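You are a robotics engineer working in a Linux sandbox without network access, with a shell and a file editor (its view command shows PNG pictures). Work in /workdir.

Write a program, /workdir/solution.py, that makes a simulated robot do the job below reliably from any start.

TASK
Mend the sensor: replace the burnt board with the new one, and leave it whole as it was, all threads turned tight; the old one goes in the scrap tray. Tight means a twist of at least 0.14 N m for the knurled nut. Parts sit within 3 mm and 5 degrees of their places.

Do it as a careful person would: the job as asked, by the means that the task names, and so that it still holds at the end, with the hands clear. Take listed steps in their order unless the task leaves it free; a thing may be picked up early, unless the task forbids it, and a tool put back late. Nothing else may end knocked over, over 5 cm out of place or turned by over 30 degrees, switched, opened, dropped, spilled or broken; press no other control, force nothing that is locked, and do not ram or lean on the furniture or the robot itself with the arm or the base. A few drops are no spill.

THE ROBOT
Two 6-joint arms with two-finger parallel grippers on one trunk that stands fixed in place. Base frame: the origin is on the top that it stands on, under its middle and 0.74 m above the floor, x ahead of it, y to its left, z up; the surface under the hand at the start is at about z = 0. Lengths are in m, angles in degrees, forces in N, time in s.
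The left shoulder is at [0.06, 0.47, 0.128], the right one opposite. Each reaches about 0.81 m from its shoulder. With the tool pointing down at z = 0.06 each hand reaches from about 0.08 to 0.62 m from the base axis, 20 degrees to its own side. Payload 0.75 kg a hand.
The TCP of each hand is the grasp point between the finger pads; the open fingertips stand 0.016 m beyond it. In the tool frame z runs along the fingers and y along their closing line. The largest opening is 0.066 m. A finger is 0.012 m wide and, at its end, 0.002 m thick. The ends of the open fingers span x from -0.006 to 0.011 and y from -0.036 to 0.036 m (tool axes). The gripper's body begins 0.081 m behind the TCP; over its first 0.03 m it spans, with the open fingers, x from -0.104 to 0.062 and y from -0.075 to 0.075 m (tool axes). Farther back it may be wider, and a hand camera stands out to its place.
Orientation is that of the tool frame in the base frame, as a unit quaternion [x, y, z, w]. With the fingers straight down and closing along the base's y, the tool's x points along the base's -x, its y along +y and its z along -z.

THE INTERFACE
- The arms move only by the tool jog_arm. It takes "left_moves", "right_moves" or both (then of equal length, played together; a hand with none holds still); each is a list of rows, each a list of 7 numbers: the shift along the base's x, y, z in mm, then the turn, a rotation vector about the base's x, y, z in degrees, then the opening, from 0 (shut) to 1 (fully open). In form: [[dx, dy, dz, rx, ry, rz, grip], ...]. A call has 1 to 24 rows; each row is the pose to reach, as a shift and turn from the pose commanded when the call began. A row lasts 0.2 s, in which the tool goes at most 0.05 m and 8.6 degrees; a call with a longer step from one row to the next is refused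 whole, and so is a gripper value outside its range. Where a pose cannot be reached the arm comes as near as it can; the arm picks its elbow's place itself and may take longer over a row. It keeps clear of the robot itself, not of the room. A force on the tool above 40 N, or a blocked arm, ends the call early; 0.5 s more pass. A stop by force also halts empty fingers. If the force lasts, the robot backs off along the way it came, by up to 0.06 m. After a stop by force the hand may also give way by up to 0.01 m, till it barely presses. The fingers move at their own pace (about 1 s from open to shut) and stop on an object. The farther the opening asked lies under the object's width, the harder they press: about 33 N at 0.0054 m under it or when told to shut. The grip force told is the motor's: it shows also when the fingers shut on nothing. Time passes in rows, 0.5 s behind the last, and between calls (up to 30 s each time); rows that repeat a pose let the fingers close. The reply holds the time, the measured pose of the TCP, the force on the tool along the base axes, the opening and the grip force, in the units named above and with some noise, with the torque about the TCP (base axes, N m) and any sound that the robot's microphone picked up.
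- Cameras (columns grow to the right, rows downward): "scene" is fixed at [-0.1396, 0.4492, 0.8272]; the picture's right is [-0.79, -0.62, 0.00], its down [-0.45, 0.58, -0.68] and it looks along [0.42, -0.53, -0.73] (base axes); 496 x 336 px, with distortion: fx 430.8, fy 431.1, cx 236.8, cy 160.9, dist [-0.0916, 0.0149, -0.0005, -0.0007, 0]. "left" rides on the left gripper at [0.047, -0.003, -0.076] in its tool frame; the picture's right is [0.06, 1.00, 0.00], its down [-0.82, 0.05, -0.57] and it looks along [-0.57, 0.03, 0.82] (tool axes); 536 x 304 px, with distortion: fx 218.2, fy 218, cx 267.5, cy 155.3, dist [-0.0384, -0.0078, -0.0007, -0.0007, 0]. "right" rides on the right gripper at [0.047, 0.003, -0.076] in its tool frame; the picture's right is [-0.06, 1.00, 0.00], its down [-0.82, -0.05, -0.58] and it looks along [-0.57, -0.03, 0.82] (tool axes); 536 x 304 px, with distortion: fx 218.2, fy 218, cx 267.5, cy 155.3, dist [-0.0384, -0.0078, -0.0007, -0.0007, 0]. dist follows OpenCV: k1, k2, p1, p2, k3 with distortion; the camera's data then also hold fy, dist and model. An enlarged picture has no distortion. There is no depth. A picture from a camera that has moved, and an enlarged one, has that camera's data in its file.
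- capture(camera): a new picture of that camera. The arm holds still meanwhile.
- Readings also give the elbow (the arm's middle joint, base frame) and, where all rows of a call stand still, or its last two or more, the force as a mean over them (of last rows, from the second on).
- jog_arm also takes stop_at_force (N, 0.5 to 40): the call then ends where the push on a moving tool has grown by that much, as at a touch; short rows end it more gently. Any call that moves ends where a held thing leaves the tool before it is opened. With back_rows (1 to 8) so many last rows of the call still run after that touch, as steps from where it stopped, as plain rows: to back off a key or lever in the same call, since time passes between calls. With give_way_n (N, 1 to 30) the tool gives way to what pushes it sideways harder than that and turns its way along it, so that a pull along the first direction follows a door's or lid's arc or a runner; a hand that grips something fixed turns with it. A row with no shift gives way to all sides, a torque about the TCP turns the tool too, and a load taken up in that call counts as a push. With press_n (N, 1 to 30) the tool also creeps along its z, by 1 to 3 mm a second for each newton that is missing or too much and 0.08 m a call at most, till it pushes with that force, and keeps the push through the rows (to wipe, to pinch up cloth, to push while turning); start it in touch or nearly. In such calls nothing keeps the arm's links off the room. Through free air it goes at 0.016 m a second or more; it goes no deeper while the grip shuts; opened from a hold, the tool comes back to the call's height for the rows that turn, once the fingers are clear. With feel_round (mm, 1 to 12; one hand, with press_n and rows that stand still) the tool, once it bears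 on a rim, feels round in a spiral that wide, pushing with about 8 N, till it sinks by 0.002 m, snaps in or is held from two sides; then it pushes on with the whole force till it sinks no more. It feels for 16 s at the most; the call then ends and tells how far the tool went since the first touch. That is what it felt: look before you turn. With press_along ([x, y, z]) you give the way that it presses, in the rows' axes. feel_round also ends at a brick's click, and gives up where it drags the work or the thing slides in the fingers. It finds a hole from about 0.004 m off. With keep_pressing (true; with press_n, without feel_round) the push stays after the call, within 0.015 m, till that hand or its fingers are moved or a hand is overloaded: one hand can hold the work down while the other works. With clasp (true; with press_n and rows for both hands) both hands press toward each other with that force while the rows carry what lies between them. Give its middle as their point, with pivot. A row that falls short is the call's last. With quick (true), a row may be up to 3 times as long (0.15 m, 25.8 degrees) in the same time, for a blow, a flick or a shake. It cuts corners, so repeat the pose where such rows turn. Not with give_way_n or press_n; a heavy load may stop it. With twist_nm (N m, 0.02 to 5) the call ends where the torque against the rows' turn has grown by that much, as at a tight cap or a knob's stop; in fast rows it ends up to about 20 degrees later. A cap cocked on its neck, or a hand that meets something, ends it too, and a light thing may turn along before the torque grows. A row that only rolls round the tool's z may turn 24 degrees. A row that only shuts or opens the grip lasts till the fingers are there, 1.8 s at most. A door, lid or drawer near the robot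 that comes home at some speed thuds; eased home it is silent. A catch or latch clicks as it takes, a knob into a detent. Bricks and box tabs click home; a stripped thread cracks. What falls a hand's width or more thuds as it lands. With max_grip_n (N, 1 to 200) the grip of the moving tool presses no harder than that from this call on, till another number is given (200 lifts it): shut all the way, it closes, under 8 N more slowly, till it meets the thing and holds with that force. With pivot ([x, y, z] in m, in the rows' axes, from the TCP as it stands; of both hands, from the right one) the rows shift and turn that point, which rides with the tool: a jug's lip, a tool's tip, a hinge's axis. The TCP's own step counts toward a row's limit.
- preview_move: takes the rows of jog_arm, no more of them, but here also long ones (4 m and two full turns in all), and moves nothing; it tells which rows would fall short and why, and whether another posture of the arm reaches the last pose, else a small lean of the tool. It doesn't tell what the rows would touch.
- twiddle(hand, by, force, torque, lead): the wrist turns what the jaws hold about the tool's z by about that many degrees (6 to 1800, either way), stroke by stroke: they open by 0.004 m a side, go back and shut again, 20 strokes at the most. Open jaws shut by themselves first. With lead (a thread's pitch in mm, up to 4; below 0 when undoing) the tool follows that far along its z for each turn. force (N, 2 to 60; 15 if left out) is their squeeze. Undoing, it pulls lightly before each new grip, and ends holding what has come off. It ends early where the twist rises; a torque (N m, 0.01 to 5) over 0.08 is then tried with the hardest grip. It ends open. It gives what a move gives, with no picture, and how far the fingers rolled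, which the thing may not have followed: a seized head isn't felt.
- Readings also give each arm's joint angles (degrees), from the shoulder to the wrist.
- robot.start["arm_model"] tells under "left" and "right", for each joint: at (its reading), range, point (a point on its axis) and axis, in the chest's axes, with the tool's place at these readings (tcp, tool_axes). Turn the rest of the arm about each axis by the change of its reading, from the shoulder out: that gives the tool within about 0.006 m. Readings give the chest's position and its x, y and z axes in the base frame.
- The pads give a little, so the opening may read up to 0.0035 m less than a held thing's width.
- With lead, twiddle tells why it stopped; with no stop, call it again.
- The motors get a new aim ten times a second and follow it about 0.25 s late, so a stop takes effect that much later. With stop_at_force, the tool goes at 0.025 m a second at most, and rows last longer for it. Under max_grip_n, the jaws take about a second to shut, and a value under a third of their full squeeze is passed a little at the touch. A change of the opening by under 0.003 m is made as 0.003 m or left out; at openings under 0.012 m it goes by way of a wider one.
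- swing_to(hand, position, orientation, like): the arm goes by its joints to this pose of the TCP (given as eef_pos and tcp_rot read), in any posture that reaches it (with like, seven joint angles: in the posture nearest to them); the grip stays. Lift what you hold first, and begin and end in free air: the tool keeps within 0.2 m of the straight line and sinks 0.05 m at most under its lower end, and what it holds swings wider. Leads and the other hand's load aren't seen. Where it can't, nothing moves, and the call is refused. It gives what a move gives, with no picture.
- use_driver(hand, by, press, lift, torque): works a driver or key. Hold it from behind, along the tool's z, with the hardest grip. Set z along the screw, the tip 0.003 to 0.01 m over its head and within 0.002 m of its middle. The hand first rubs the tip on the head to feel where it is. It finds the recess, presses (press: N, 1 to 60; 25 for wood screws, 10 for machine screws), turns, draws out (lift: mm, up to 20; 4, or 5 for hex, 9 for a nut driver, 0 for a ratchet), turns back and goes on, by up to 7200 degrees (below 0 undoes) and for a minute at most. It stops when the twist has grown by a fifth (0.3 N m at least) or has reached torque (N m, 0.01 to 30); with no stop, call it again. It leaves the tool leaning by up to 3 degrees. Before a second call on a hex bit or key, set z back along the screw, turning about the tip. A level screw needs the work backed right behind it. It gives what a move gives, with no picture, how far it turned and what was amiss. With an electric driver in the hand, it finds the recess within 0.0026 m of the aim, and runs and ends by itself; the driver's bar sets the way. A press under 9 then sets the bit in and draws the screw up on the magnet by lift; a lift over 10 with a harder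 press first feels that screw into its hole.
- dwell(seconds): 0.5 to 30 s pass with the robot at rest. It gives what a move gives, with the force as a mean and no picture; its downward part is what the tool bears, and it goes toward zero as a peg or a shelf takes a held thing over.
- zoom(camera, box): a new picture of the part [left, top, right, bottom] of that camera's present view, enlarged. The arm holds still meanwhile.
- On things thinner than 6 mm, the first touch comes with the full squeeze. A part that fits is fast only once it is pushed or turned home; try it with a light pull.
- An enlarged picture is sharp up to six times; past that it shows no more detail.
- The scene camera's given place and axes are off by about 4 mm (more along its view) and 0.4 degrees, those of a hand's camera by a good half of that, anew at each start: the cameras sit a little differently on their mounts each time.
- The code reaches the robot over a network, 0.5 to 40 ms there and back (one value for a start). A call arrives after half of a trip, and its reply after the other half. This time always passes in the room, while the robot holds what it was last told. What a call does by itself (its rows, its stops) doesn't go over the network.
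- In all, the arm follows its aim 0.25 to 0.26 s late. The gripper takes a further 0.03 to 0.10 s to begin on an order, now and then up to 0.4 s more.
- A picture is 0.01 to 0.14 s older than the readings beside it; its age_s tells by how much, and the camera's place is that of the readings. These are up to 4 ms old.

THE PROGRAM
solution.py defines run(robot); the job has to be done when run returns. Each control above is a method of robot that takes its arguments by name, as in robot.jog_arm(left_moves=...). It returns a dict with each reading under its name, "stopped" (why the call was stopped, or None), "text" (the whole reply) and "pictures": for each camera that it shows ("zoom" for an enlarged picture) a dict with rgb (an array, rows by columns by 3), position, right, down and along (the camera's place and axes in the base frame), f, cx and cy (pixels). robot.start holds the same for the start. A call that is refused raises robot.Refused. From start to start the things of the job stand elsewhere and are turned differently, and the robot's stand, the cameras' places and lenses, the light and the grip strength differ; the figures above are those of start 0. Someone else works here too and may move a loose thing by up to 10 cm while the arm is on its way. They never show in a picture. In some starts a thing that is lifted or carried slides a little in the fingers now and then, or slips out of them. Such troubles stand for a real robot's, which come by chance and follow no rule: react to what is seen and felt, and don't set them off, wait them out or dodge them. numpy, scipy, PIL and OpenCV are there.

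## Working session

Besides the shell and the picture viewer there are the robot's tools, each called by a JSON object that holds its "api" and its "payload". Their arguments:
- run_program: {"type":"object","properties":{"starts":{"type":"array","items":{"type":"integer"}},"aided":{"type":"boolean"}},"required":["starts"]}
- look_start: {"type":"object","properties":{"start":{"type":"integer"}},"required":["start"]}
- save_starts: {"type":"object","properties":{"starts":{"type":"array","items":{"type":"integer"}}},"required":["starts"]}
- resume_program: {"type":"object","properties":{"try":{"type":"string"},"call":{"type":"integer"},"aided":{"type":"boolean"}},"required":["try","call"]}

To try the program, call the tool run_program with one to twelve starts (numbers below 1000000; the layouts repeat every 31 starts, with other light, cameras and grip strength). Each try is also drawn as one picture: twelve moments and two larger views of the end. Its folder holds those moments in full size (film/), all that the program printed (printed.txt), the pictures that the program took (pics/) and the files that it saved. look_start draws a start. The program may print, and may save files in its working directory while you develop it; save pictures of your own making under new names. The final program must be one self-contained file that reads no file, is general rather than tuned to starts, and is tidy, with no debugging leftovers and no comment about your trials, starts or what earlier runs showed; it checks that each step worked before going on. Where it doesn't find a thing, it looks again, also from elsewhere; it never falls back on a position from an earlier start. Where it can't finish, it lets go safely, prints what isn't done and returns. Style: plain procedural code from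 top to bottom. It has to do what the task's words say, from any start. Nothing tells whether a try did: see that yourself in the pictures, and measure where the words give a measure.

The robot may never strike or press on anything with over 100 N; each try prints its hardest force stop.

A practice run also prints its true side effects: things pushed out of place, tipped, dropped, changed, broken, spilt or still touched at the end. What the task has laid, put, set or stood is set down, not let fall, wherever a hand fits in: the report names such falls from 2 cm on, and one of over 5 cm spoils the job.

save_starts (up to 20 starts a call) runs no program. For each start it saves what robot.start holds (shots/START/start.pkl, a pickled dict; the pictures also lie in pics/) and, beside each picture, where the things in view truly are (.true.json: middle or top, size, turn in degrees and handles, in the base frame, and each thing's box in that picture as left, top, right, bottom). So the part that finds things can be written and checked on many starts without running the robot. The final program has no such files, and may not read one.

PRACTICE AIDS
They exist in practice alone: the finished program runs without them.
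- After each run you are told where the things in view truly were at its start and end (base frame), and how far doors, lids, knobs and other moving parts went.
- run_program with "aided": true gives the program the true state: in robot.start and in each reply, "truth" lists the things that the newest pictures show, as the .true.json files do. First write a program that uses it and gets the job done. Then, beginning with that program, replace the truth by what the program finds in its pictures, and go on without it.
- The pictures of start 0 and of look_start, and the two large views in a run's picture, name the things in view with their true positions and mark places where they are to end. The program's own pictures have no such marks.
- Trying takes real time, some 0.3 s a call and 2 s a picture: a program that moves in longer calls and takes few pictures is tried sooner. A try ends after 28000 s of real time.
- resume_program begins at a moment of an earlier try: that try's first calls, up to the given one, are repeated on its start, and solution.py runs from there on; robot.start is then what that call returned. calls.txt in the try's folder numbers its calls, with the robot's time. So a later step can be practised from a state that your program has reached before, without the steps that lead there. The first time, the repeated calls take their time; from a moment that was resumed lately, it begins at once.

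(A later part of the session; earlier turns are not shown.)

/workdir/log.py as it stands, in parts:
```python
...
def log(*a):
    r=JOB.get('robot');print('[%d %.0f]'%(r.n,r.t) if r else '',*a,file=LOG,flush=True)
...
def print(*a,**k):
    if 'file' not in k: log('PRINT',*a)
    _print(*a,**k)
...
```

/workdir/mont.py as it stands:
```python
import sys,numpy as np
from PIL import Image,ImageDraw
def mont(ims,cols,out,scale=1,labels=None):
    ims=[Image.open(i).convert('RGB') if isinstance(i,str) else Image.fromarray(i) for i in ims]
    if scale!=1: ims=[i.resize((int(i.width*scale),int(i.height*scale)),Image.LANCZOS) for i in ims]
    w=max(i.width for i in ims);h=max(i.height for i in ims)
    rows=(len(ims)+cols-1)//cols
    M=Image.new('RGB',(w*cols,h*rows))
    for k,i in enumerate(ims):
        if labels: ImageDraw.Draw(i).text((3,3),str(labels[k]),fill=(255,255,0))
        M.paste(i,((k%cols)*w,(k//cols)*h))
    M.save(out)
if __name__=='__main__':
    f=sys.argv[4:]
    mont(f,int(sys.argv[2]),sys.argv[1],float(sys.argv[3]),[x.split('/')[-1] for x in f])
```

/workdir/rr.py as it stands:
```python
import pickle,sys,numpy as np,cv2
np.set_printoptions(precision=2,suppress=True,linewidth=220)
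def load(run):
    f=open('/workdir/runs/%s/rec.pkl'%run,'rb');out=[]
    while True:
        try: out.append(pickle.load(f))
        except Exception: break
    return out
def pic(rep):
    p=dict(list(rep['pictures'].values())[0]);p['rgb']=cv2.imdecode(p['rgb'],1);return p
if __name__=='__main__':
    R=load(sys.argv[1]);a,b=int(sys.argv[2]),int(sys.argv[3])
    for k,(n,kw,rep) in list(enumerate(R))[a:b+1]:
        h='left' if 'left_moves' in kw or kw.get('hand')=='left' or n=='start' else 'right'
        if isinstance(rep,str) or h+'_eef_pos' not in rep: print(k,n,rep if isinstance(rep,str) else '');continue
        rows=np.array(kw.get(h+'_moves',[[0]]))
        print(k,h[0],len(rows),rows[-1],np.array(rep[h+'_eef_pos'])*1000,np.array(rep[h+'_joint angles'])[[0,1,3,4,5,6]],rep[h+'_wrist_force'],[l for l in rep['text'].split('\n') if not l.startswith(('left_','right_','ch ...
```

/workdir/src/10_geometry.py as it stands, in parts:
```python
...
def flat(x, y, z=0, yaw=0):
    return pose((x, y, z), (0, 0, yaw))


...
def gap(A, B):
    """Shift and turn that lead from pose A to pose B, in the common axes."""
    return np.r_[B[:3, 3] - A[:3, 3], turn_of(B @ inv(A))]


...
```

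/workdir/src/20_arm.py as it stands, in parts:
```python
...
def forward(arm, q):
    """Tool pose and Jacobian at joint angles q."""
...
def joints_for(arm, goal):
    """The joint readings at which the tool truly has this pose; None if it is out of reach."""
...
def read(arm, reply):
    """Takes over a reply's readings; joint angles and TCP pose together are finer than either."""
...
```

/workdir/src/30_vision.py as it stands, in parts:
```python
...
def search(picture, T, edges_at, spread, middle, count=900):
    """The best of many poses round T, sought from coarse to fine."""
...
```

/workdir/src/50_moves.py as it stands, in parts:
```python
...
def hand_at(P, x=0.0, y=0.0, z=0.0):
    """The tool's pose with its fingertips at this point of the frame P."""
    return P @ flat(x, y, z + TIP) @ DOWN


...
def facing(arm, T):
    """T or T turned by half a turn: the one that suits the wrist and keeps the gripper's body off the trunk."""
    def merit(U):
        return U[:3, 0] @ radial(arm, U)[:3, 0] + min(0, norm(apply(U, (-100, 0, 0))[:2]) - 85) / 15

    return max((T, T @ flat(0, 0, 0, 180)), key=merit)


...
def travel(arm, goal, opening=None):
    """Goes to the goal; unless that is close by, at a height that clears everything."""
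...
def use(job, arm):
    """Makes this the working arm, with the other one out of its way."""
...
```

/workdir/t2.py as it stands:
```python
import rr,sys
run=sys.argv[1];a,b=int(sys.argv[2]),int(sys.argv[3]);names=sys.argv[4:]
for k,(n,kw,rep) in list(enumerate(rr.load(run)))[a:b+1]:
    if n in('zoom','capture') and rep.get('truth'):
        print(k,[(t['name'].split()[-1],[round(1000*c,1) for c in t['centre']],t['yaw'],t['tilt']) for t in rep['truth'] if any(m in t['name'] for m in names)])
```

```bash
cd /workdir; grep -n -A40 "STEP 10" runs/037_start332/log.txt | cut -c1-200; echo; echo -------; awk '/STEP 6/,0' runs/037_start339/log.txt | grep -v " rec " | cut -c1-210 | head -150
```

```text
333:[463 572] STEP 10 advance window sensor
334-[466 578]    rec 0.55 n267 (-0.1 -0.1 0.5 0.1 -0.0 -0.1) tilt 0.1
335-[468 579]    rec 0.59 n263 (0.3 -0.4 -0.9 -0.0 -0.1 -0.0) tilt 0.1
336-[468 579]  located right window (380.9 -310.7 -0.4 161.8) [(380, -311, 0, 161.0, 0)]  2
337-[468 579]   down (378.0 -309.8 17.6) open 66
338-[469 580]   settle True (-0.0 -0.6 3.6 -0.1 0.1 0.1)
339-[470 582]   go z2 (0.8 -0.1 -0.3 0.0 -0.1 0.2) F(1.3 0.7 3.6) Tz0.01 w65.9 
340-[470 582]   settle True (0.8 -0.1 -0.3 0.0 -0.1 0.2)
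341-[472 584]   shut window (380.1 -310.2 16.9) F(-0.4 -0.3 0.1) Tz0.02 w49.0 
342-[473 586]   go z16 (0.8 -0.0 -1.7 0.1 -0.3 -0.0) F(0.5 0.1 -6.4) Tz-0.03 w49.0 
343-[476 591]    rec 0.70 n473 (-2.0 -0.4 0.0 0.3 0.7 0.0) tilt 0.7
344-[476 591]  glanced sensor
345-[479 593]    rec 0.53 n241 (0.0 0.2 0.3 0.3 -0.3 -0.1) tilt 0.2
346-[479 593]    rec 0.53 n241 (0.0 0.2 0.3 0.4 -0.3 -0.1) tilt 0.3
347-[479 593]   grasp False (-0.8 -0.0 -17.3 0.1 -0.4 -0.1) [(196, -70, 97, -93.0, 0)] [(195, -71, 0, -93.0, 0)]
348-[479 593] PRINT Trying again: it can't be seen how the window sits in the fingers
349-[481 595]   go z105 (0.2 -0.0 0.8 0.1 -0.0 -0.0) F(0.3 0.3 -5.4) Tz-0.02 w49.0 
350-[481 595]  spot window (380.0 -310.0 161.6)
351-[484 601]    rec 0.50 n242 (0.1 0.1 0.3 0.0 -0.2 0.1) tilt 0.2
352-[484 601]    rec 0.50 n242 (0.1 0.1 0.3 0.0 -0.2 0.1) tilt 0.2
353-[484 601]   grasp False (-0.8 -0.0 -17.3 0.1 -0.4 -0.1) [(378, -310, 42, 161.0, 0)] [(195, -71, 0, -93.0, 0)]
354-[486 604]   go z-0 (0.1 0.7 1.0 -0.0 -0.1 0.0) F(-0.3 0.7 8.5) Tz0.07 w49.0 
355-[492 613]    rec 0.80 n753 (-0.6 0.0 0.8 0.9 0.2 -0.1) tilt 1.0
356-[492 613]    rec 0.52 n582 (0.0 -1.4 -4.0 -1.1 -0.9 0.0) tilt 1.4
357-[494 614]    rec 0.78 n753 (-0.2 1.5 0.2 0.7 0.6 0.2) tilt 0.9
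358-[494 614]    rec 0.59 n580 (-0.2 1.4 -0.3 -0.1 0.1 0.2) tilt 0.1
359-[494 614]    rec 0.38 n264 (-1.2 1.2 -5.5 0.9 1.8 1.4) tilt 2.0
360-[494 614]  located right sensor (197.0 -69.4 1.0 87.5) [(195, -71, 0, -93.0, 0)] {} 2
361-[497 620]    rec 0.53 n267 (-0.1 0.9 0.3 -0.1 0.2 0.1) tilt 0.2
362-[499 621]    rec 0.55 n264 (-0.2 -0.5 -0.5 -0.0 -0.0 -0.0) tilt 0.0
363-[499 621]  located right window (380.2 -309.8 -0.1 161.7) [(379, -310, 0, 161.0, 0)]  2
364-[499 621]   down (377.4 -308.9 17.9) open 66
365-[500 622]   settle True (0.0 -1.1 2.6 -0.1 0.1 0.1)
366-[501 624]   go z2 (1.2 0.4 0.1 0.0 -0.1 -0.1) F(2.0 1.0 3.3) Tz0.03 w65.9 
367-[503 625]   settle True (0.3 0.8 -0.7 0.1 0.0 0.1)
368-[505 628]   shut window (378.5 -308.2 17.6) F(1.6 0.2 -0.9) Tz0.02 w49.0 
369-[506 629]   go z17 (0.9 0.7 0.1 0.0 0.2 0.0) F(-0.6 -0.1 -6.5) Tz0.02 w49.0 
370-[509 634]    rec 0.69 n484 (-1.9 0.2 -0.1 0.4 0.9 0.0) tilt 1.0
371-[509 634]  glanced sensor
372-[512 637]    rec 0.50 n241 (0.5 0.2 -0.0 0.3 -0.4 -0.2) tilt 0.4
373-[512 637]    rec 0.50 n241 (0.5 0.2 -0.0 0.3 -0.4 -0.2) tilt 0.5

-------
[368 435] STEP 6 advance lamp frame table
[372 438]  located left sensor (216.7 39.7 0.9 86.3) [(221, 38, 0, -93.0, 0)] {} 2
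[373 438]  spot lamp frame (120.0 -30.0 111.9)
[373 438]   down (216.8 42.7 50.9) open 66
[375 440]   settle True (-0.7 0.4 1.3 0.5 0.2 -0.2)
[376 441]   go z35 (-0.2 -0.3 2.3 -0.2 -0.1 0.5) F(0.0 -1.1 3.5) Tz0.04 w65.9 
[377 442]   settle True (-0.4 -0.1 0.3 -0.2 -0.1 0.4)
[379 444]   shut lamp frame (216.3 41.5 51.1) F(0.5 -1.9 0.3) Tz-0.05 w42.8 
[380 447]   go z93 (1.0 -1.8 -1.4 0.0 -0.3 0.1) F(1.3 -1.6 -4.6) Tz0.03 w42.8 
[384 450]   grasp True (-2.2 0.2 -20.3 0.3 -0.5 -0.6) [(125, -32, 39, -68.0, 0)] [(221, 38, 0, -93.0, 0)]
[386 453]   go z3 (0.9 -0.6 4.6 -0.1 -0.0 -0.5) F(0.5 -0.3 11.0) Tz-0.09 w42.8 
[392 467]   go z110 (-2.1 -4.9 -2.9 -0.6 0.3 0.2) F(-1.9 -7.4 -1.1) Tz-0.04 w65.9 
[393 467]  located right lamp frame (129.7 -20.7 -3.0 112.4) [(126, -33, 0, -68.0, 0)]  1
[405 479]  learned right lamp frame (-1.3 -0.4 -0.1 2.8 2.8 -1.2) (121.5 -32.8 0.0) [(96, -48, 0, -68.0, 0)]
[409 482]    cand [('0.63', '(34.6 -75.9)')]
[412 489]  located right lamp frame (34.4 -76.4 -0.6 111.3) [(40, -76, 0, -68.0, 0)]  1
[412 489] STEP 7 advance burnt board scrap tray
[417 497]  located right scrap tray (325.7 -131.0 1.3 73.2) [(331, -131, 0, -107.0, 0)]  1
[422 501]  located right sensor (216.8 37.8 -0.3 86.4) [(221, 38, 0, -93.0, 0)] {} 1
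[422 501]   down (216.6 34.9 38.2) open 66
[424 502]   settle True (0.1 0.8 0.9 0.4 0.6 -0.3)
[425 504]   go z22 (0.2 0.4 0.1 0.3 0.1 -0.2) F(0.8 0.0 2.2) Tz-0.01 w65.9 
[425 504]   settle True (0.2 0.4 0.1 0.3 0.1 -0.2)
[427 506]   shut burnt board (216.8 35.8 38.0) F(0.3 0.2 -0.1) Tz0.01 w49.3 
[428 510]   go z90 (-0.4 0.9 -4.9 -0.1 0.1 -0.0) F(1.7 2.0 -3.8) Tz0.01 w49.3 
[431 512]  glanced scrap tray
[434 514]   grasp True (-0.9 0.1 -17.0 0.5 -0.7 0.0) [(329, -131, 44, -107.0, 0)] [(221, 38, 0, -93.0, 0)]
[436 518]   go z5 (0.8 -0.6 2.4 0.2 -0.4 0.1) F(0.5 1.3 4.5) Tz-0.10 w49.3 
[441 522]  located right burnt board (326.6 -130.8 5.5 -106.6) [(332, -130, 4, -106.0, 0)]  0
[441 522] STEP 8 advance new board sensor
[446 531]  located left sensor (216.5 39.3 -0.0 86.2) [(221, 38, 0, -93.0, 0)] {} 0
[451 535]  located left new board (304.4 317.6 -1.7 94.9) [(309, 316, 0, -85.0, 0)]  0
[451 535]   down (304.2 320.5 16.8) open 66
[452 536]   settle True (0.0 -0.4 2.7 0.0 0.2 0.3)
[453 538]   go z1 (-0.8 0.1 1.7 -0.1 -0.2 -0.3) F(-0.7 -0.3 3.3) Tz0.08 w65.9 
[454 538]   settle True (-0.3 0.3 -0.3 -0.1 -0.3 -0.0)
[456 540]   shut new board (304.1 321.5 17.6) F(3.2 -2.6 0.8) Tz-0.02 w49.3 
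[457 542]   go z17 (0.3 -0.2 1.9 -0.3 -0.3 -0.1) F(0.8 -1.7 -5.3) Tz-0.03 w49.3 
[459 545]   go z115 (0.8 -0.9 -10.4 0.5 0.5 -0.1) F(-5.0 8.5 -2.0) Tz0.02 w49.3 
[460 545]  glanced sensor
[462 546]   grasp True (-4.5 0.0 -18.8 0.4 -0.7 0.1) [(220, 37, 93, -93.0, 1)] [(221, 38, 0, -93.0, 0)]
[466 550]   settle True (0.2 0.3 0.3 -0.2 0.2 0.1)
[466 550]   from (217.0 44.0 104.9)
[468 553]   swing 93.7 (216.3 44.7 95.2) F(1.4 -1.7 3.1) Tz-0.03 w49.3 
[469 553]   grasp True (-4.5 0.0 -18.7 0.3 -0.7 0.1) [(221, 39, 75, -93.0, 1)] [(221, 38, 0, -93.0, 0)]
[470 557]   go z18 (-0.3 -0.4 6.1 -0.8 -0.0 0.0) F(0.1 -1.5 11.6) Tz0.01 w49.3 
[477 563]  located left sensor (216.8 39.3 0.3 86.2) [(221, 38, 0, -93.0, 0)] {} 1
[477 563] STEP 9 advance lamp frame sensor
[480 572]   go z132 (-1.1 -1.9 -6.8 -0.8 0.1 -0.5) F(-1.6 -10.4 -1.6) Tz-0.03 w65.9 
[483 573]  located right sensor (217.0 37.2 0.0 86.3) [(221, 38, 0, -93.0, 0)] {} 1
[488 581]   go z49 (-4.1 3.5 33.6 0.4 -0.3 0.1) F(0.4 0.8 2.9) Tz-0.02 w65.9 
[488 581] PRINT Trying again: the right arm was stopped on its way
[496 594]  located left sensor (216.4 39.5 0.5 86.3) [(221, 38, 0, -93.0, 0)] {} 1
[499 603]   go z132 (4.2 -4.0 -5.0 -0.1 0.6 -0.1) F(-2.9 -8.6 -1.7) Tz0.00 w65.9 
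[502 604]  located right sensor (216.7 37.2 0.1 86.4) [(221, 38, 0, -93.0, 0)] {} 1
[507 612]   go z49 (-0.5 -1.8 16.7 -0.1 0.0 -0.2) F(-0.4 4.8 1.5) Tz-0.08 w65.9 
[508 612]  located right lamp frame (34.7 -76.6 -0.5 111.2) [(40, -76, 0, -68.0, 0)]  1
[508 612]   down (33.6 -73.8 20.5) open 66
[509 613]   go z27 (-6.9 14.1 39.3 -0.1 0.0 -0.2) F(-0.8 3.9 1.6) Tz-0.08 w65.9 
[509 613] PRINT Trying again: the right arm was stopped on its way
[513 621]   go z265 (5.8 -0.9 4.3 0.4 -0.1 -0.1) F(-4.4 1.7 -4.2) Tz0.02 w65.9 
[517 626]  located left sensor (216.4 39.1 0.3 86.2) [(221, 38, 0, -93.0, 0)] {} 1
[523 636]  located right sensor (216.9 37.1 -0.2 86.4) [(221, 38, 0, -93.0, 0)] {} 1
[526 644]   go z110 (0.4 -2.8 -5.7 -0.4 -0.5 0.0) F(-0.9 8.8 -0.1) Tz-0.04 w65.9 
[528 645]   go z49 (-1.2 6.6 23.6 0.7 -0.5 0.1) F(-0.6 0.3 2.2) Tz-0.03 w65.9 
[529 645]  located right lamp frame (34.9 -76.5 -0.7 111.2) [(40, -76, 0, -68.0, 0)]  1
[529 645]   down (33.8 -73.7 20.3) open 53
[530 646]   go z26 (-7.7 22.6 45.8 0.6 -0.5 0.0) F(-0.1 -1.9 1.7) Tz-0.03 w52.9 
[530 646] PRINT Trying again: the right arm was stopped on its way
[538 659]  located left sensor (216.5 39.4 0.3 86.2) [(221, 38, 0, -93.0, 0)] {} 1
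[541 668]   go z132 (-5.6 -4.5 -1.7 -0.3 -0.2 -0.0) F(-3.1 -9.6 -2.6) Tz0.02 w65.9 
[544 669]  located right sensor (217.1 37.4 0.0 86.3) [(221, 38, 0, -93.0, 0)] {} 1
[549 678]   go z49 (-1.7 1.6 26.2 0.4 0.0 0.2) F(0.0 0.6 3.6) Tz-0.05 w65.9 
[550 678]  located right lamp frame (34.9 -76.6 -0.5 111.2) [(40, -76, 0, -68.0, 0)]  1
[550 678]   down (26.2 -54.2 20.5) open 55
[551 679]   go z27 (-0.3 -2.3 48.1 0.3 -0.1 0.3) F(1.6 0.7 2.8) Tz-0.05 w55.1 
[551 679] PRINT Trying again: the right arm was stopped on its way
[554 683]   go z105 (-0.2 -0.1 -9.1 -1.1 0.1 0.1) F(-0.5 1.9 -3.6) Tz0.01 w65.2 
[560 693]  located left sensor (216.5 39.3 0.4 86.3) [(221, 38, 0, -93.0, 0)] {} 1
[563 702]   go z132 (-3.7 -6.5 -3.6 -0.3 0.2 -0.1) F(-3.4 -8.9 -2.8) Tz-0.01 w65.2 
[566 703]  located right sensor (217.4 37.5 0.1 86.3) [(221, 38, 0, -93.0, 0)] {} 1
[571 712]   go z49 (-1.5 2.6 22.6 0.7 -0.0 -0.1) F(-0.7 1.1 3.0) Tz-0.05 w65.2 
[572 712]  located right lamp frame (35.0 -76.6 -0.5 111.2) [(40, -76, 0, -68.0, 0)]  1
[572 712]   down (42.2 -95.3 20.5) open 55
[573 713]   go z26 (0.6 0.3 -7.5 -1.2 -0.2 -0.3) F(-0.1 6.9 -1.9) Tz0.05 w55.1 
[573 713]   settle True (0.6 0.3 -3.5 -1.2 -0.2 -0.3)
[574 714]   go z4 (0.7 1.4 -1.4 0.0 -0.2 0.2) F(0.1 0.2 2.7) Tz0.02 w55.1 
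[578 717]   settle True (-0.6 0.4 0.8 -0.4 0.4 -0.0)
[580 719]   shut lamp frame (41.7 -94.8 21.5) F(0.0 -2.4 0.5) Tz-0.01 w42.8 
[581 720]   go z20 (-0.0 -0.1 -1.6 -0.3 0.2 0.1) F(-0.6 0.5 -5.2) Tz0.05 w42.8 
[585 729]  glanced sensor
[586 730]   go z102 (21.8 -8.3 1.7 -0.2 -0.6 -0.6) F(3.4 -11.5 -1.1) Tz0.35 w43.2 
[587 730]   grasp True (10.6 0.2 -30.5 0.3 33.0 -0.2) [(244, 34, 62, 87.0, 33)] [(220, 37, 0, -95.0, 0)]
[587 730] PRINT Trying again: a place is out of the right arm's reach
[589 732]   go z109 (-1.7 0.6 -3.1 -0.2 0.2 0.1) F(1.2 -10.2 -3.0) Tz0.29 w43.2 
[589 732]  spot lamp frame (170.0 -110.0 -107.0)
[590 734]   go z105 (-14.5 13.3 0.0 -0.4 -0.4 0.9) F(2.4 10.7 -1.4) Tz0.00 w43.2 
[592 735]   grasp True (10.6 0.1 -30.4 0.0 32.9 -0.1) [(175, -105, 41, 74.0, 0)] [(206, 31, 0, -109.0, 0)]
[593 737]   go z16 (2.4 6.4 13.4 2.6 -0.1 0.3) F(-3.2 -7.7 22.4) Tz0.19 w43.2 
[594 739]   go z2 (3.5 9.8 24.2 3.8 -0.4 0.5) F(-1.7 -6.7 4.7) Tz0.07 w43.2 stopped in row 9 (right hand): the force on the tool passed its limit at 42 N (the reading
[594 739] PRINT Trying again: the lamp frame met something where it was to be set down
[596 744]   go z105 (-3.9 -6.9 -11.7 -2.5 1.0 -1.1) F(0.6 2.2 -4.2) Tz0.04 w43.2 
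[596 744]  spot lamp frame (90.0 -190.0 -66.1)
[597 744]   go z105 (-2.4 -5.6 -7.4 -2.2 0.3 -1.0) F(0.7 1.3 -3.5) Tz0.02 w43.2 
[599 747]   go z44 (-0.6 2.3 26.8 -0.2 0.2 -0.6) F(0.6 0.6 2.5) Tz-0.07 w43.2 
[599 747] PRINT Trying again: the right arm was stopped on its way
[599 747] Traceback (most recent call last):
  File "solution.py", line 1705, in mend
    try: _mend(job)
         ~~~~~^^^^^
  File "solution.py", line 1565, in mend
    persist(job, advance, name, "sensor")
    ~~~~~~~^^^^^^^^^^^^^^^^^^^^^^^^^^^^^^
  File "solution.py", line 1684, in persist
    _persist(job,step,name,*d)
    ~~~~~~~~^^^^^^^^^^^^^^^^^^
  File "solution.py", line 1523, in persist
    raise Trouble("too many mishaps with the %s" % name)
<run_path>.Trouble: too many mishaps with the lamp frame

[599 747] PRINT Stopped: too many mishaps with the lamp frame. Not done: the lamp frame is not on the sensor; the window is not on the sensor; the gel carrier is not on the sensor; the bezel is not on the senso
[601 750]   go z105 (2.9 -4.1 -3.4 -1.0 -0.5 1.2) F(0.5 1.1 -4.7) Tz-0.01 w43.2 
[601 750]  spot lamp frame (90.0 -190.0 -66.1)
[602 751]   go z44 (3.5 -3.8 16.6 -1.9 -0.6 1.4) F(-1.3 1.0 2.8) Tz-0.02 w43.2 
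[603 751]   grasp True (10.6 0.1 -30.4 0.0 33.1 -0.1) [(100, -193, 56, 116.0, 2)] [(206, 32, 0, -109.0, 0)]
[604 752]   go z16 (3.7 -3.9 43.9 -1.6 -0.5 1.5) F(-0.5 0.1 1.0) Tz-0.06 w43.2 
[605 753]   go z2 (3.7 -3.8 56.9 -1.5 -0.5 1.5) F(-0.3 0.5 2.1) Tz-0.07 w43.2 
[605 753] PRINT In clearing the hands: the lamp frame met something where it was to be set down
[607 756]   go z105 (1.5 -2.1 1.9 0.2 -0.6 0.3) F(0.0 1.4 -4.1) Tz-0.03 w43.2 
[607 756]  spot lamp frame (190.0 -260.0 -106.7)
[608 758]   go z105 (6.8 -2.2 2.0 -0.3 -0.1 0.4) F(-3.1 -5.5 -1.2) Tz0.04 w43.2 
[610 760]   grasp True (10.6 0.1 -30.4 0.1 32.9 -0.1) [(199, -254, 39, 74.0, 0)] [(206, 32, 0, -109.0, 0)]
[612 763]   go z2 (0.7 1.1 2.7 0.1 -0.2 0.0) F(1.2 3.4 15.1) Tz-0.03 w43.2 
[617 770] END
```

```bash
cd /workdir && python3 - <<'E'
from lib import *
A=rr.load('037_start332');B=rr.load('037_start339')
ks=[466,468,479,484];ims=[rr.pic(A[k][2])['rgb'] for k in ks];kb=[572,585,587,592,603]
ims+=[rr.pic(B[k][2])['rgb'] for k in kb]
mont(ims,3,'m.png',1,ks+kb)
E
python3 rr.py 037_start339 508 510 | cut -c1-600; python3 rr.py 037_start339 580 599 | cut -c1-520;python3 t2.py 037_start339 572 592 lamp
```

```text
508 zoom 
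509 r 2 [  6.49 -15.94 -48.79  -1.25   0.01   0.52   1.  ] [ 25.7 -51.   78.8] [ 95.9  15.8  98.3  -2.8  63.7 164.8] [-0.8, 3.9, 1.6] ["right hand out of reach, approached as far as the arm can: row 1 (row 1: the arm would meet the robot's body; short by 0.031 m and 1.0 degrees)", "right joints allow a turn about the tool's z of: [10.0, 0.0]"]
510 r 1 [-1.64  0.88 -2.53 -0.38  0.1  -0.17  1.  ] [ 25.7 -51.   78.7] [ 95.9  15.8  98.3  -2.8  63.7 164.8] [-0.9, 2.4, 1.7] ["right joints allow a turn about the tool's z of: [10.0, 0.0]"]
580 r 2 [ 0.  0.  0. -0.  0.  0.  0.] [ 40.6 -86.7  18.6] [ 93.8  15.8 111.6  -2.2  50.7 162. ] [0.0, -2.4, 0.5] ["right joints allow a turn about the tool's z of: [10.0, -50.0]"]
581 r 4 [ 0.11  2.17 21.89  0.88 -0.01  0.    0.  ] [ 40.9 -86.7  31.9] [ 93.7  14.4 110.5  -2.   53.4 161.7] [-0.6, 0.5, -5.2] ["right joints allow a turn about the tool's z of: [10.0, -160.0]"]
582 r 3 [ 1.47 -5.66 85.86 -0.27 -0.19 -0.5   0.  ] [ 42.  -88.5 118. ] [ 93.7   6.7 103.   -2.   68.8 161.5] [0.2, 1.7, -4.9] ["right joints allow a turn about the tool's z of: [10.0, -180.0]"]
583 r 24 [245.24  92.29   0.68  -7.65  -9.18 134.33   0.  ] [286.5   4.1 125.1] [65.5 33.  61.5 -2.8 81.8 -1.2] [-4.7, -10.4, -2.5] ["right joints allow a turn about the tool's z of: [170.0, -170.0]"]
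584 r 4 [33.23 12.2   1.16 -1.49 -0.96 18.77  0.  ] [318.4  16.6 125.1] [ 63.   39.7  49.7  -2.7  86.8 -22.9] [-6.1, -11.2, -3.3] ["right joints allow a turn about the tool's z of: [190.0, -150.0]"]
585 zoom 
586 r 4 [-104.51   48.26  -11.48   -0.59    0.34    0.36    0.  ] [240.9  58.1 116.1] [ 72.5  43.3  44.8  -4.   89.3 -13.5] [3.4, -11.5, -1.1] ["right joints allow a turn about the tool's z of: [180.0, -160.0]"]
587 zoom 
588 r 1 [ 0.36 -0.73  4.2   0.43  0.04  0.09  0.  ] [240.7  58.4 116.1] [ 72.6  43.4  44.6  -4.1  89.4 -13.4] [6.7, 1.7, 2.4] ["right joints allow a turn about the tool's z of: [180.0, -160.0]"]
589 r 2 [ 0.02  0.18  0.65 -0.42  0.12 -0.05  0.  ] [238.9  59.  117.9] [ 72.7  43.7  43.7  -4.   90.2 -13.4] [1.2, -10.2, -3.0] ["right joints allow a turn about the tool's z of: [180.0, -160.0]"]
590 r 7 [ -53.65 -132.23    0.38  -31.64    5.54  -13.33    0.  ] [164.8 -64.7 112.8] [ 76.5  36.3  63.4  -2.3 111.4   2.5] [2.4, 10.7, -1.4] ["right joints allow a turn about the tool's z of: [170.0, -170.0]"]
591 r 3 [ 18.45  -9.37 -72.27  -0.54   0.91  -0.42   0.  ] [179.9 -74.5  54.4] [ 74.5  38.1  71.6  -2.8 100.9   0.8] [0.3, 1.1, 2.3] ["right joints allow a turn about the tool's z of: [170.0, -170.0]"]
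592 zoom 
593 r 4 [  1.19  -3.58 -31.06  -0.21  -0.38  -0.44   0.  ] [182.5 -72.4  37.5] [74.1 38.2 74.  -2.6 96.   0.3] [-3.2, -7.7, 22.4] ["right joints allow a turn about the tool's z of: [170.0, -170.0]"]
594 r 9 [ -3.21  -5.9  -24.9   -2.19   0.03  -0.62   0.  ] [183.6 -69.   34.9] [74.1 38.2 74.1 -2.5 94.6  0.1] [-1.7, -6.7, 4.7] ["right joints allow a turn about the tool's z of: [170.0, -170.0]", 'stops so far: 1, the hardest at 42 N', 'stopped in row 9 (right hand): the force on the tool passed its limit at 42 N (the readings are from after the stop); the commanded pose is now the measured one']
595 r 1 [-1.88 -7.79 -9.1  -2.59  0.74 -1.29  0.  ] [182.3 -71.1  36. ] [74.  38.1 74.3 -2.2 95.2  0.1] [-1.4, -5.3, 12.4] ["right joints allow a turn about the tool's z of: [170.0, -170.0]", 'stops so far: 1, the hardest at 42 N']
596 r 16 [-2.57 -1.77 85.73  0.33  0.18 -0.71  0.  ] [178.2 -77.7 101.1] [ 73.9  34.3  69.   -1.4 107.    1.2] [0.6, 2.2, -4.2] ["right joints allow a turn about the tool's z of: [170.0, -170.0]", 'stops so far: 1, the hardest at 42 N']
597 r 1 [-3.05 -7.16 -0.3  -2.58  0.66 -1.03  0.  ] [175.7 -83.5 105.1] [ 73.9  34.3  68.9  -1.1 109.2   2.4] [0.7, 1.3, -3.5] ["right joints allow a turn about the tool's z of: [170.0, -170.0]", 'stops so far: 1, the hardest at 42 N']
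598 r 8 [-96.69 -74.99   3.05  -0.1   -1.25  43.28   0.  ] [  80.4 -157.1  112.9] [ 94.4  14.6  99.4 -13.   95.8 -17.2] [0.0, 8.5, -1.3] ["right joints allow a turn about the tool's z of: [190.0, -150.0]", 'stops so far: 1, the hardest at 42 N']
599 r 2 [  1.5    1.76 -66.98  -0.49  -0.43   1.48   0.  ] [  81.3 -155.1   81.1] [ 94.5  17.1 102.1 -13.4  90.  -16.6] [0.6, 0.6, 2.5] ["right hand out of reach, approached as far as the arm can: row 2 (row 2: the arm would meet the robot's body; short by 0.028 m and 1.0 degrees)", "right joints allow a turn about the tool's z of: [190.0, -150.0]", 'stops so far: 1, the hardest at 42 N']
572 [('frame', [40.0, -76.0, 7.0], -68.0, 0)]
585 [('frame', [320.0, -6.0, 102.0], 86.0, 34)]
587 [('frame', [244.0, 34.0, 95.0], 87.0, 33)]
592 [('frame', [175.0, -105.0, 49.0], 74.0, 0)]
```

View /workdir/m.png

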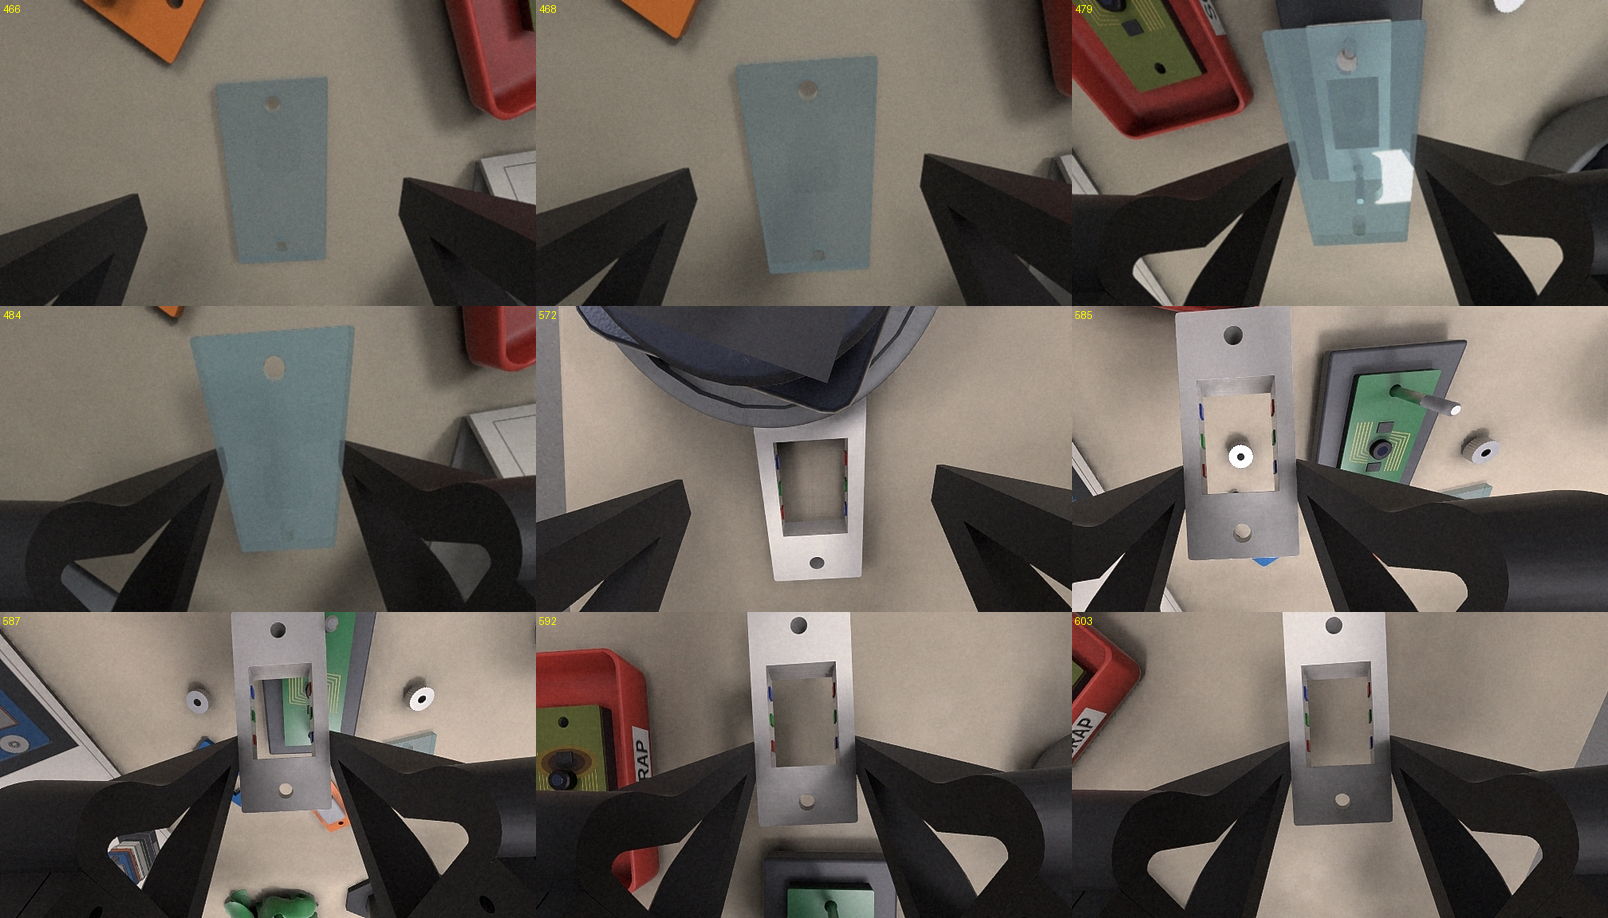

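```bash
cd /workdir && cat mkx.sh; cat > tmp/e.py <<'E'
def mend(job):
    JOB.update(job);arm=use(job,job['arms'][1]);robot=job['robot']
    P=job['places']['lamp frame']
    travel(arm,hand_at(flat(120,-150,0,110),z=110))
    def prev(goal,n=8):
        q=joints_for(arm,goal)
        if q is None: return 'IK'
        b=forward(arm,arm['order'])[0]
        rows=[[*gap(b,forward(arm,arm['order']+(q+arm['sag']-arm['order'])*k/n)[0]).tolist(),1] for k in range(1,n+1)]
        r=robot.preview_move(right_moves=rows);return r
    for al in (3,-10,-20):
        r=prev(hand_at(facing(arm,P),al,0,5));log(al,{k:v for k,v in r.items()})
    for yaw in (0,45,90,135,180):
      for z in (3,50):
        out=[]
        for d in (70,85,100,115,130,145,160):
            r=prev(hand_at(flat(d*.7,-d*.7,0,135+yaw),z=z),3);out.append((d,r if r=='IK' else 'body' in r['text']))
        log(yaw,z,out)
E
./mkx.sh tmp/e.py "'037_start339/job9_477.pkl'"; python3 - <<'E'
import glob,re,collections,numpy as np
C=collections.defaultdict(list);G=collections.defaultdict(list)
for f in sorted(glob.glob('/workdir/runs/03[567]_*/log.txt')):
    L=open(f).read().split('\n');step=None;S=collections.defaultdict(list)
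    for i,l in enumerate(L):
        if 'STEP' in l: step=next((n for n in ('window','bezel','gel','lamp','burnt','new','nut') if n in l),None)
        if ' grasp ' in l and step:
            S['held',step].append(float(L[i-1].split()[3]));G[step].append([float(x) for x in re.search(r'\(([-\d. ]+)\)',l)[1].split()])
        if ' located ' in l and step and step in l.split('(')[0] and ' rec ' in L[i-1]: S['table',step].append(float(L[i-1].split()[3]))
    for k,v in S.items(): C[k].append(min(v))
for k,v in sorted(C.items()): print(k,sorted(v)[:8],np.median(v))
for k,v in G.items(): v=np.array(v);print(k,np.sort(abs(v[:,4]))[-6:],np.sort(abs(v[:,3]))[-3:],np.sort(v[:,0])[[0,1,2,-3,-2,-1]])
E
```

```text
#!/bin/bash
cd /workdir; (cat src/*.py dev.py; echo "RESUME=${2:-None};ONLY=None"; cat log.py $1) > solution.py; python3 -m py_compile solution.py && echo ok
ok
('held', 'bezel') [0.83, 0.83, 0.84, 0.85, 0.85, 0.85, 0.85, 0.86] 0.87
('held', 'burnt') [0.74, 0.76, 0.8, 0.82, 0.85, 0.85, 0.86, 0.86] 0.87
('held', 'gel') [0.79, 0.8, 0.82, 0.82, 0.82, 0.84, 0.84, 0.84] 0.865
('held', 'lamp') [0.67, 0.68, 0.7, 0.75, 0.76, 0.76, 0.76, 0.76] 0.8
('held', 'new') [0.72, 0.73, 0.8, 0.81, 0.81, 0.82, 0.82, 0.82] 0.84
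('held', 'nut') [0.44, 0.47, 0.47, 0.49, 0.54, 0.55, 0.56, 0.58] 0.64
('held', 'window') [0.47, 0.52, 0.57, 0.62, 0.64, 0.65, 0.71, 0.71] 0.79
('table', 'bezel') [0.86, 0.87, 0.87, 0.87, 0.87, 0.88, 0.88, 0.88] 0.88
('table', 'burnt') [0.68, 0.69, 0.69, 0.69, 0.71, 0.76, 0.77, 0.77] 0.87
('table', 'gel') [0.87, 0.88, 0.88, 0.88, 0.89, 0.89, 0.89, 0.89] 0.9
('table', 'lamp') [0.64, 0.7, 0.84, 0.85, 0.85, 0.85, 0.85, 0.86] 0.865
('table', 'new') [0.7, 0.82, 0.88, 0.89, 0.89, 0.89, 0.9, 0.9] 0.91
('table', 'nut') [0.54, 0.55, 0.56, 0.6, 0.62, 0.63, 0.64, 0.65] 0.775
('table', 'window') [0.55, 0.59, 0.62, 0.64, 0.65, 0.65, 0.68, 0.74] 0.815
nut [13.7 14.  14.7 14.8 17.9 24.1] [1.  1.  1.5] [-6.8 -6.6 -6.4  0.4  0.5  0.9]
bezel [2.2 2.2 3.1 3.1 3.3 3.5] [1.1 1.2 1.2] [-5.6 -4.9 -4.7 -0.5 -0.3 -0.1]
gel [3.6 3.8 4.7 4.7 4.8 4.9] [0.8 0.9 1. ] [-5.4 -4.7 -4.3 -1.2 -1.1 -1.1]
window [1.3 1.4 1.4 2.1 2.1 5.4] [0.8 1.1 1.1] [-5.9 -4.5 -4.4 -0.8 -0.8 -0.6]
lamp [ 5.3  6.2 32.9 32.9 33.  33.1] [0.9 0.9 3.7] [-4.7 -4.3 -4.3 10.6 10.6 10.6]
burnt [0.8 1.1 1.4 2.  2.9 3.6] [0.8 0.9 1.2] [-4.9 -4.4 -4.2 -1.1 -0.9 -0.6]
new [5.6 5.7 5.8 8.5 8.6 8.9] [1.3 1.3 1.3] [-4.5 -4.5 -4.2 -1.4 -1.3 -1. ]
```

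{"api": "resume_program", "payload": {"try": "037_start339", "call": 477, "aided": true}}

```text
start 339: the program ran to its end; ended at 575 s after 78 calls; force stops 0; side effects: none; picture: runs/038_start339/film.png
truly, at the start (base frame, m): sensor base middle [0.221, 0.038, 0.041], turned -93.0 degrees; board middle [0.309, 0.316, 0.008], turned -85.0 degrees; lamp frame middle [0.221, 0.038, 0.036], turned -93.0 degrees; acrylic window middle [0.221, 0.038, 0.047], turned -93.0 degrees; gel carrier middle [0.221, 0.038, 0.06], turned -93.0 degrees; sensor bezel middle [0.221, 0.038, 0.063], turned -93.0 degrees; knurled nut middle [0.224, 0.076, 0.073], turned -93.0 degrees; knurled nut middle [0.219, 0.0, 0.073], turned -93.0 degrees; burnt board middle [0.221, 0.038, 0.028], turned -93.0 degrees; scrap top [0.331, -0.131, 0.004], turned -107.0 degrees; scrap tray middle [0.331, -0.131, 0.013], turned -107.0 degrees; touch sensor leaflet middle [0.549, 0.121, 0.133], turned -85.0 degrees; backdrop cloth middle [0.324, 0.508, 0.02], its own corners [[0.223, 0.583, 0.005], [0.269, 0.487, 0.001], [0.374, 0.417, 0.001], [0.364, 0.628, 0.001]], 28% lying open
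truly, at the end (base frame, m): sensor base middle [0.221, 0.038, 0.041], turned -93.0 degrees; board middle [0.221, 0.037, 0.028], turned -94.0 degrees; lamp frame middle [0.04, -0.076, 0.007], turned -68.0 degrees; acrylic window middle [0.114, 0.149, 0.004], turned -81.0 degrees; gel carrier middle [0.204, 0.187, 0.01], turned -63.0 degrees; sensor bezel middle [0.324, 0.129, 0.004], turned -52.0 degrees; knurled nut middle [0.125, 0.06, 0.007], turned -120.0 degrees; knurled nut middle [0.324, 0.038, 0.007], turned -97.0 degrees; burnt board middle [0.332, -0.13, 0.012], turned -106.0 degrees; scrap top [0.331, -0.131, 0.004], turned -107.0 degrees; backdrop cloth middle [0.324, 0.508, 0.02], its own corners [[0.223, 0.583, 0.005], [0.269, 0.487, 0.001], [0.374, 0.417, 0.001], [0.364, 0.628, 0.001]], 28% lying open; scrap tray middle [0.331, -0.131, 0.013], turned -107.0 degrees
The sensor is mended, both nuts are tight and the burnt board is in the scrap tray.
```

```bash
cd /workdir && cut -c1-900 runs/038_start339/log.txt; grep -h " grasp " runs/03[567]_*/log.txt -H | awk '{gsub(/[()]/,"");if ($9>9||$9<-9) print}' | cut -c1-200
```

```text
[4 571] 3 {'stopped': None, 'text': "right hand would fall short: row 8 (row 8: the arm would meet the robot's body; short by 0.008 m and 0.0 degrees; no clear posture reaches the last pose from here; it does with the tool turned by [-6.0, 14.0, 1.0] degrees about the base axes)", 'right hand would fall short': "row 8 (row 8: the arm would meet the robot's body; short by 0.008 m and 0.0 degrees; no clear posture reaches the last pose from here; it does with the tool turned by [-6.0, 14.0, 1.0] degrees about the base axes)", 'truth': [{'name': 'sensor base', 'centre': [0.221, 0.038, 0.041], 'size': [0.124, 0.084, 0.082], 'yaw':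 -93.0, 'tilt': 0, 'foot_top_z': [0.0, 0.082]}, {'name': 'board', 'centre': [0.221, 0.037, 0.028], 'size': [0.096, 0.05, 0.015], 'yaw': -94.0, 'tilt': 0, 'foot_top_z': [0.02, 0.035]}, {'name': 'lamp frame', 'centre': [0.04, -0.076, 0.007], 'size': [0.096, 0.044, 0.0
[5 571] -10 {'stopped': None, 'text': 'every row is in reach', 'every row is in reach': '', 'truth': [{'name': 'sensor base', 'centre': [0.221, 0.038, 0.041], 'size': [0.124, 0.084, 0.082], 'yaw': -93.0, 'tilt': 0, 'foot_top_z': [0.0, 0.082]}, {'name': 'board', 'centre': [0.221, 0.037, 0.028], 'size': [0.096, 0.05, 0.015], 'yaw': -94.0, 'tilt': 0, 'foot_top_z': [0.02, 0.035]}, {'name': 'lamp frame', 'centre': [0.04, -0.076, 0.007], 'size': [0.096, 0.044, 0.014], 'yaw': -68.0, 'tilt': 0, 'foot_top_z': [0.0, 0.014]}, {'name': 'acrylic window', 'centre': [0.114, 0.149, 0.004], 'size': [0.096, 0.05, 0.008], 'yaw': -81.0, 'tilt': 0, 'foot_top_z': [0.0, 0.008]}, {'name': 'gel carrier', 'centre': [0.204, 0.187, 0.01], 'size': [0.096, 0.044, 0.019], 'yaw': -63.0, 'tilt': 0, 'foot_top_z': [0.0, 0.019]}, {'name': 'sensor bezel', 'centre': [0.324, 0.129, 0.004], 'size': [0.096, 0.05, 0.008], 'yaw':
[6 571] -20 {'stopped': None, 'text': 'every row is in reach', 'every row is in reach': '', 'truth': [{'name': 'sensor base', 'centre': [0.221, 0.038, 0.041], 'size': [0.124, 0.084, 0.082], 'yaw': -93.0, 'tilt': 0, 'foot_top_z': [0.0, 0.082]}, {'name': 'board', 'centre': [0.221, 0.037, 0.028], 'size': [0.096, 0.05, 0.015], 'yaw': -94.0, 'tilt': 0, 'foot_top_z': [0.02, 0.035]}, {'name': 'lamp frame', 'centre': [0.04, -0.076, 0.007], 'size': [0.096, 0.044, 0.014], 'yaw': -68.0, 'tilt': 0, 'foot_top_z': [0.0, 0.014]}, {'name': 'acrylic window', 'centre': [0.114, 0.149, 0.004], 'size': [0.096, 0.05, 0.008], 'yaw': -81.0, 'tilt':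 0, 'foot_top_z': [0.0, 0.008]}, {'name': 'gel carrier', 'centre': [0.204, 0.187, 0.01], 'size': [0.096, 0.044, 0.019], 'yaw': -63.0, 'tilt': 0, 'foot_top_z': [0.0, 0.019]}, {'name': 'sensor bezel', 'centre': [0.324, 0.129, 0.004], 'size': [0.096, 0.05, 0.008], 'yaw':
[13 571] 0 3 [(70, True), (85, True), (100, False), (115, False), (130, False), (145, False), (160, False)]
[20 571] 0 50 [(70, True), (85, False), (100, False), (115, False), (130, False), (145, False), (160, False)]
[27 571] 45 3 [(70, True), (85, True), (100, False), (115, False), (130, False), (145, False), (160, False)]
[34 571] 45 50 [(70, False), (85, False), (100, False), (115, False), (130, False), (145, False), (160, False)]
[41 571] 90 3 [(70, True), (85, True), (100, True), (115, False), (130, False), (145, False), (160, False)]
[48 571] 90 50 [(70, True), (85, True), (100, False), (115, False), (130, False), (145, False), (160, False)]
[55 571] 135 3 [(70, True), (85, True), (100, True), (115, False), (130, False), (145, False), (160, False)]
[62 571] 135 50 [(70, True), (85, False), (100, False), (115, False), (130, False), (145, False), (160, False)]
[69 571] 180 3 [(70, True), (85, False), (100, False), (115, False), (130, False), (145, False), (160, False)]
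[76 571] 180 50 [(70, False), (85, False), (100, False), (115, False), (130, False), (145, False), (160, False)]
[76 571] PRINT The sensor is mended, both nuts are tight and the burnt board is in the scrap tray.
[78 575] END
runs/036_start1/log.txt:[826 912]   grasp True -5.0 -0.2 -20.5 0.5 9.2 0.1 [218, 99, 67, -135.0, 0, 244, 29, 98, -94.0, 3] [231, 63, 0, -71.0, 0]
runs/036_start1/log.txt:[832 918]   grasp True -5.0 -0.1 -20.3 0.2 10.3 0.1 [218, 99, 67, -135.0, 0, 242, 28, 82, -94.0, 1] [231, 63, 0, -71.0, 0]
runs/036_start1/log.txt:[835 920]   grasp True -5.1 -0.1 -20.0 0.5 10.8 0.1 [218, 99, 67, -135.0, 0, 240, 29, 92, -94.0, 0] [231, 63, 0, -71.0, 0]
runs/036_start1/log.txt:[840 925]   grasp True -3.4 -0.1 -17.5 0.5 13.7 0.1 [218, 99, 67, -135.0, 0, 241, 30, 78, -94.0, 12] [231, 63, 0, -71.0, 0]
runs/036_start1/log.txt:[843 927]   grasp True -2.5 -0.0 -15.6 0.6 17.9 0.1 [218, 99, 67, -135.0, 0, 245, 28, 91, -94.0, 19] [231, 63, 0, -71.0, 0]
runs/036_start1/log.txt:[855 938]   grasp True -4.7 -0.2 -15.5 -0.1 24.1 0.2 [218, 99, 67, -135.0, 0, 243, 27, 72, -94.0, 7] [231, 63, 0, -71.0, 0]
runs/037_start326/log.txt:[650 765]   grasp True -0.3 -0.2 -18.8 -0.5 -14.0 0.2 [138, 217, 78, 153.0, 18, 216, 162, 0, -147.0, 0] [110, 196, 0, -136.0, 0]
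runs/037_start326/log.txt:[653 768]   grasp True -0.5 -0.3 -18.6 -0.2 -14.7 0.2 [141, 223, 100, 155.0, 3, 216, 162, 0, -147.0, 0] [110, 196, 0, -136.0, 0]
runs/037_start326/log.txt:[656 771]   grasp True -0.6 -0.2 -18.8 0.0 -14.8 0.2 [138, 223, 76, 155.0, 3, 216, 162, 0, -147.0, 0] [110, 196, 0, -136.0, 0]
runs/037_start339/log.txt:[587 730]   grasp True 10.6 0.2 -30.5 0.3 33.0 -0.2 [244, 34, 62, 87.0, 33] [220, 37, 0, -95.0, 0]
runs/037_start339/log.txt:[592 735]   grasp True 10.6 0.1 -30.4 0.0 32.9 -0.1 [175, -105, 41, 74.0, 0] [206, 31, 0, -109.0, 0]
runs/037_start339/log.txt:[603 751]   grasp True 10.6 0.1 -30.4 0.0 33.1 -0.1 [100, -193, 56, 116.0, 2] [206, 32, 0, -109.0, 0]
runs/037_start339/log.txt:[610 760]   grasp True 10.6 0.1 -30.4 0.1 32.9 -0.1 [199, -254, 39, 74.0, 0] [206, 32, 0, -109.0, 0]
```

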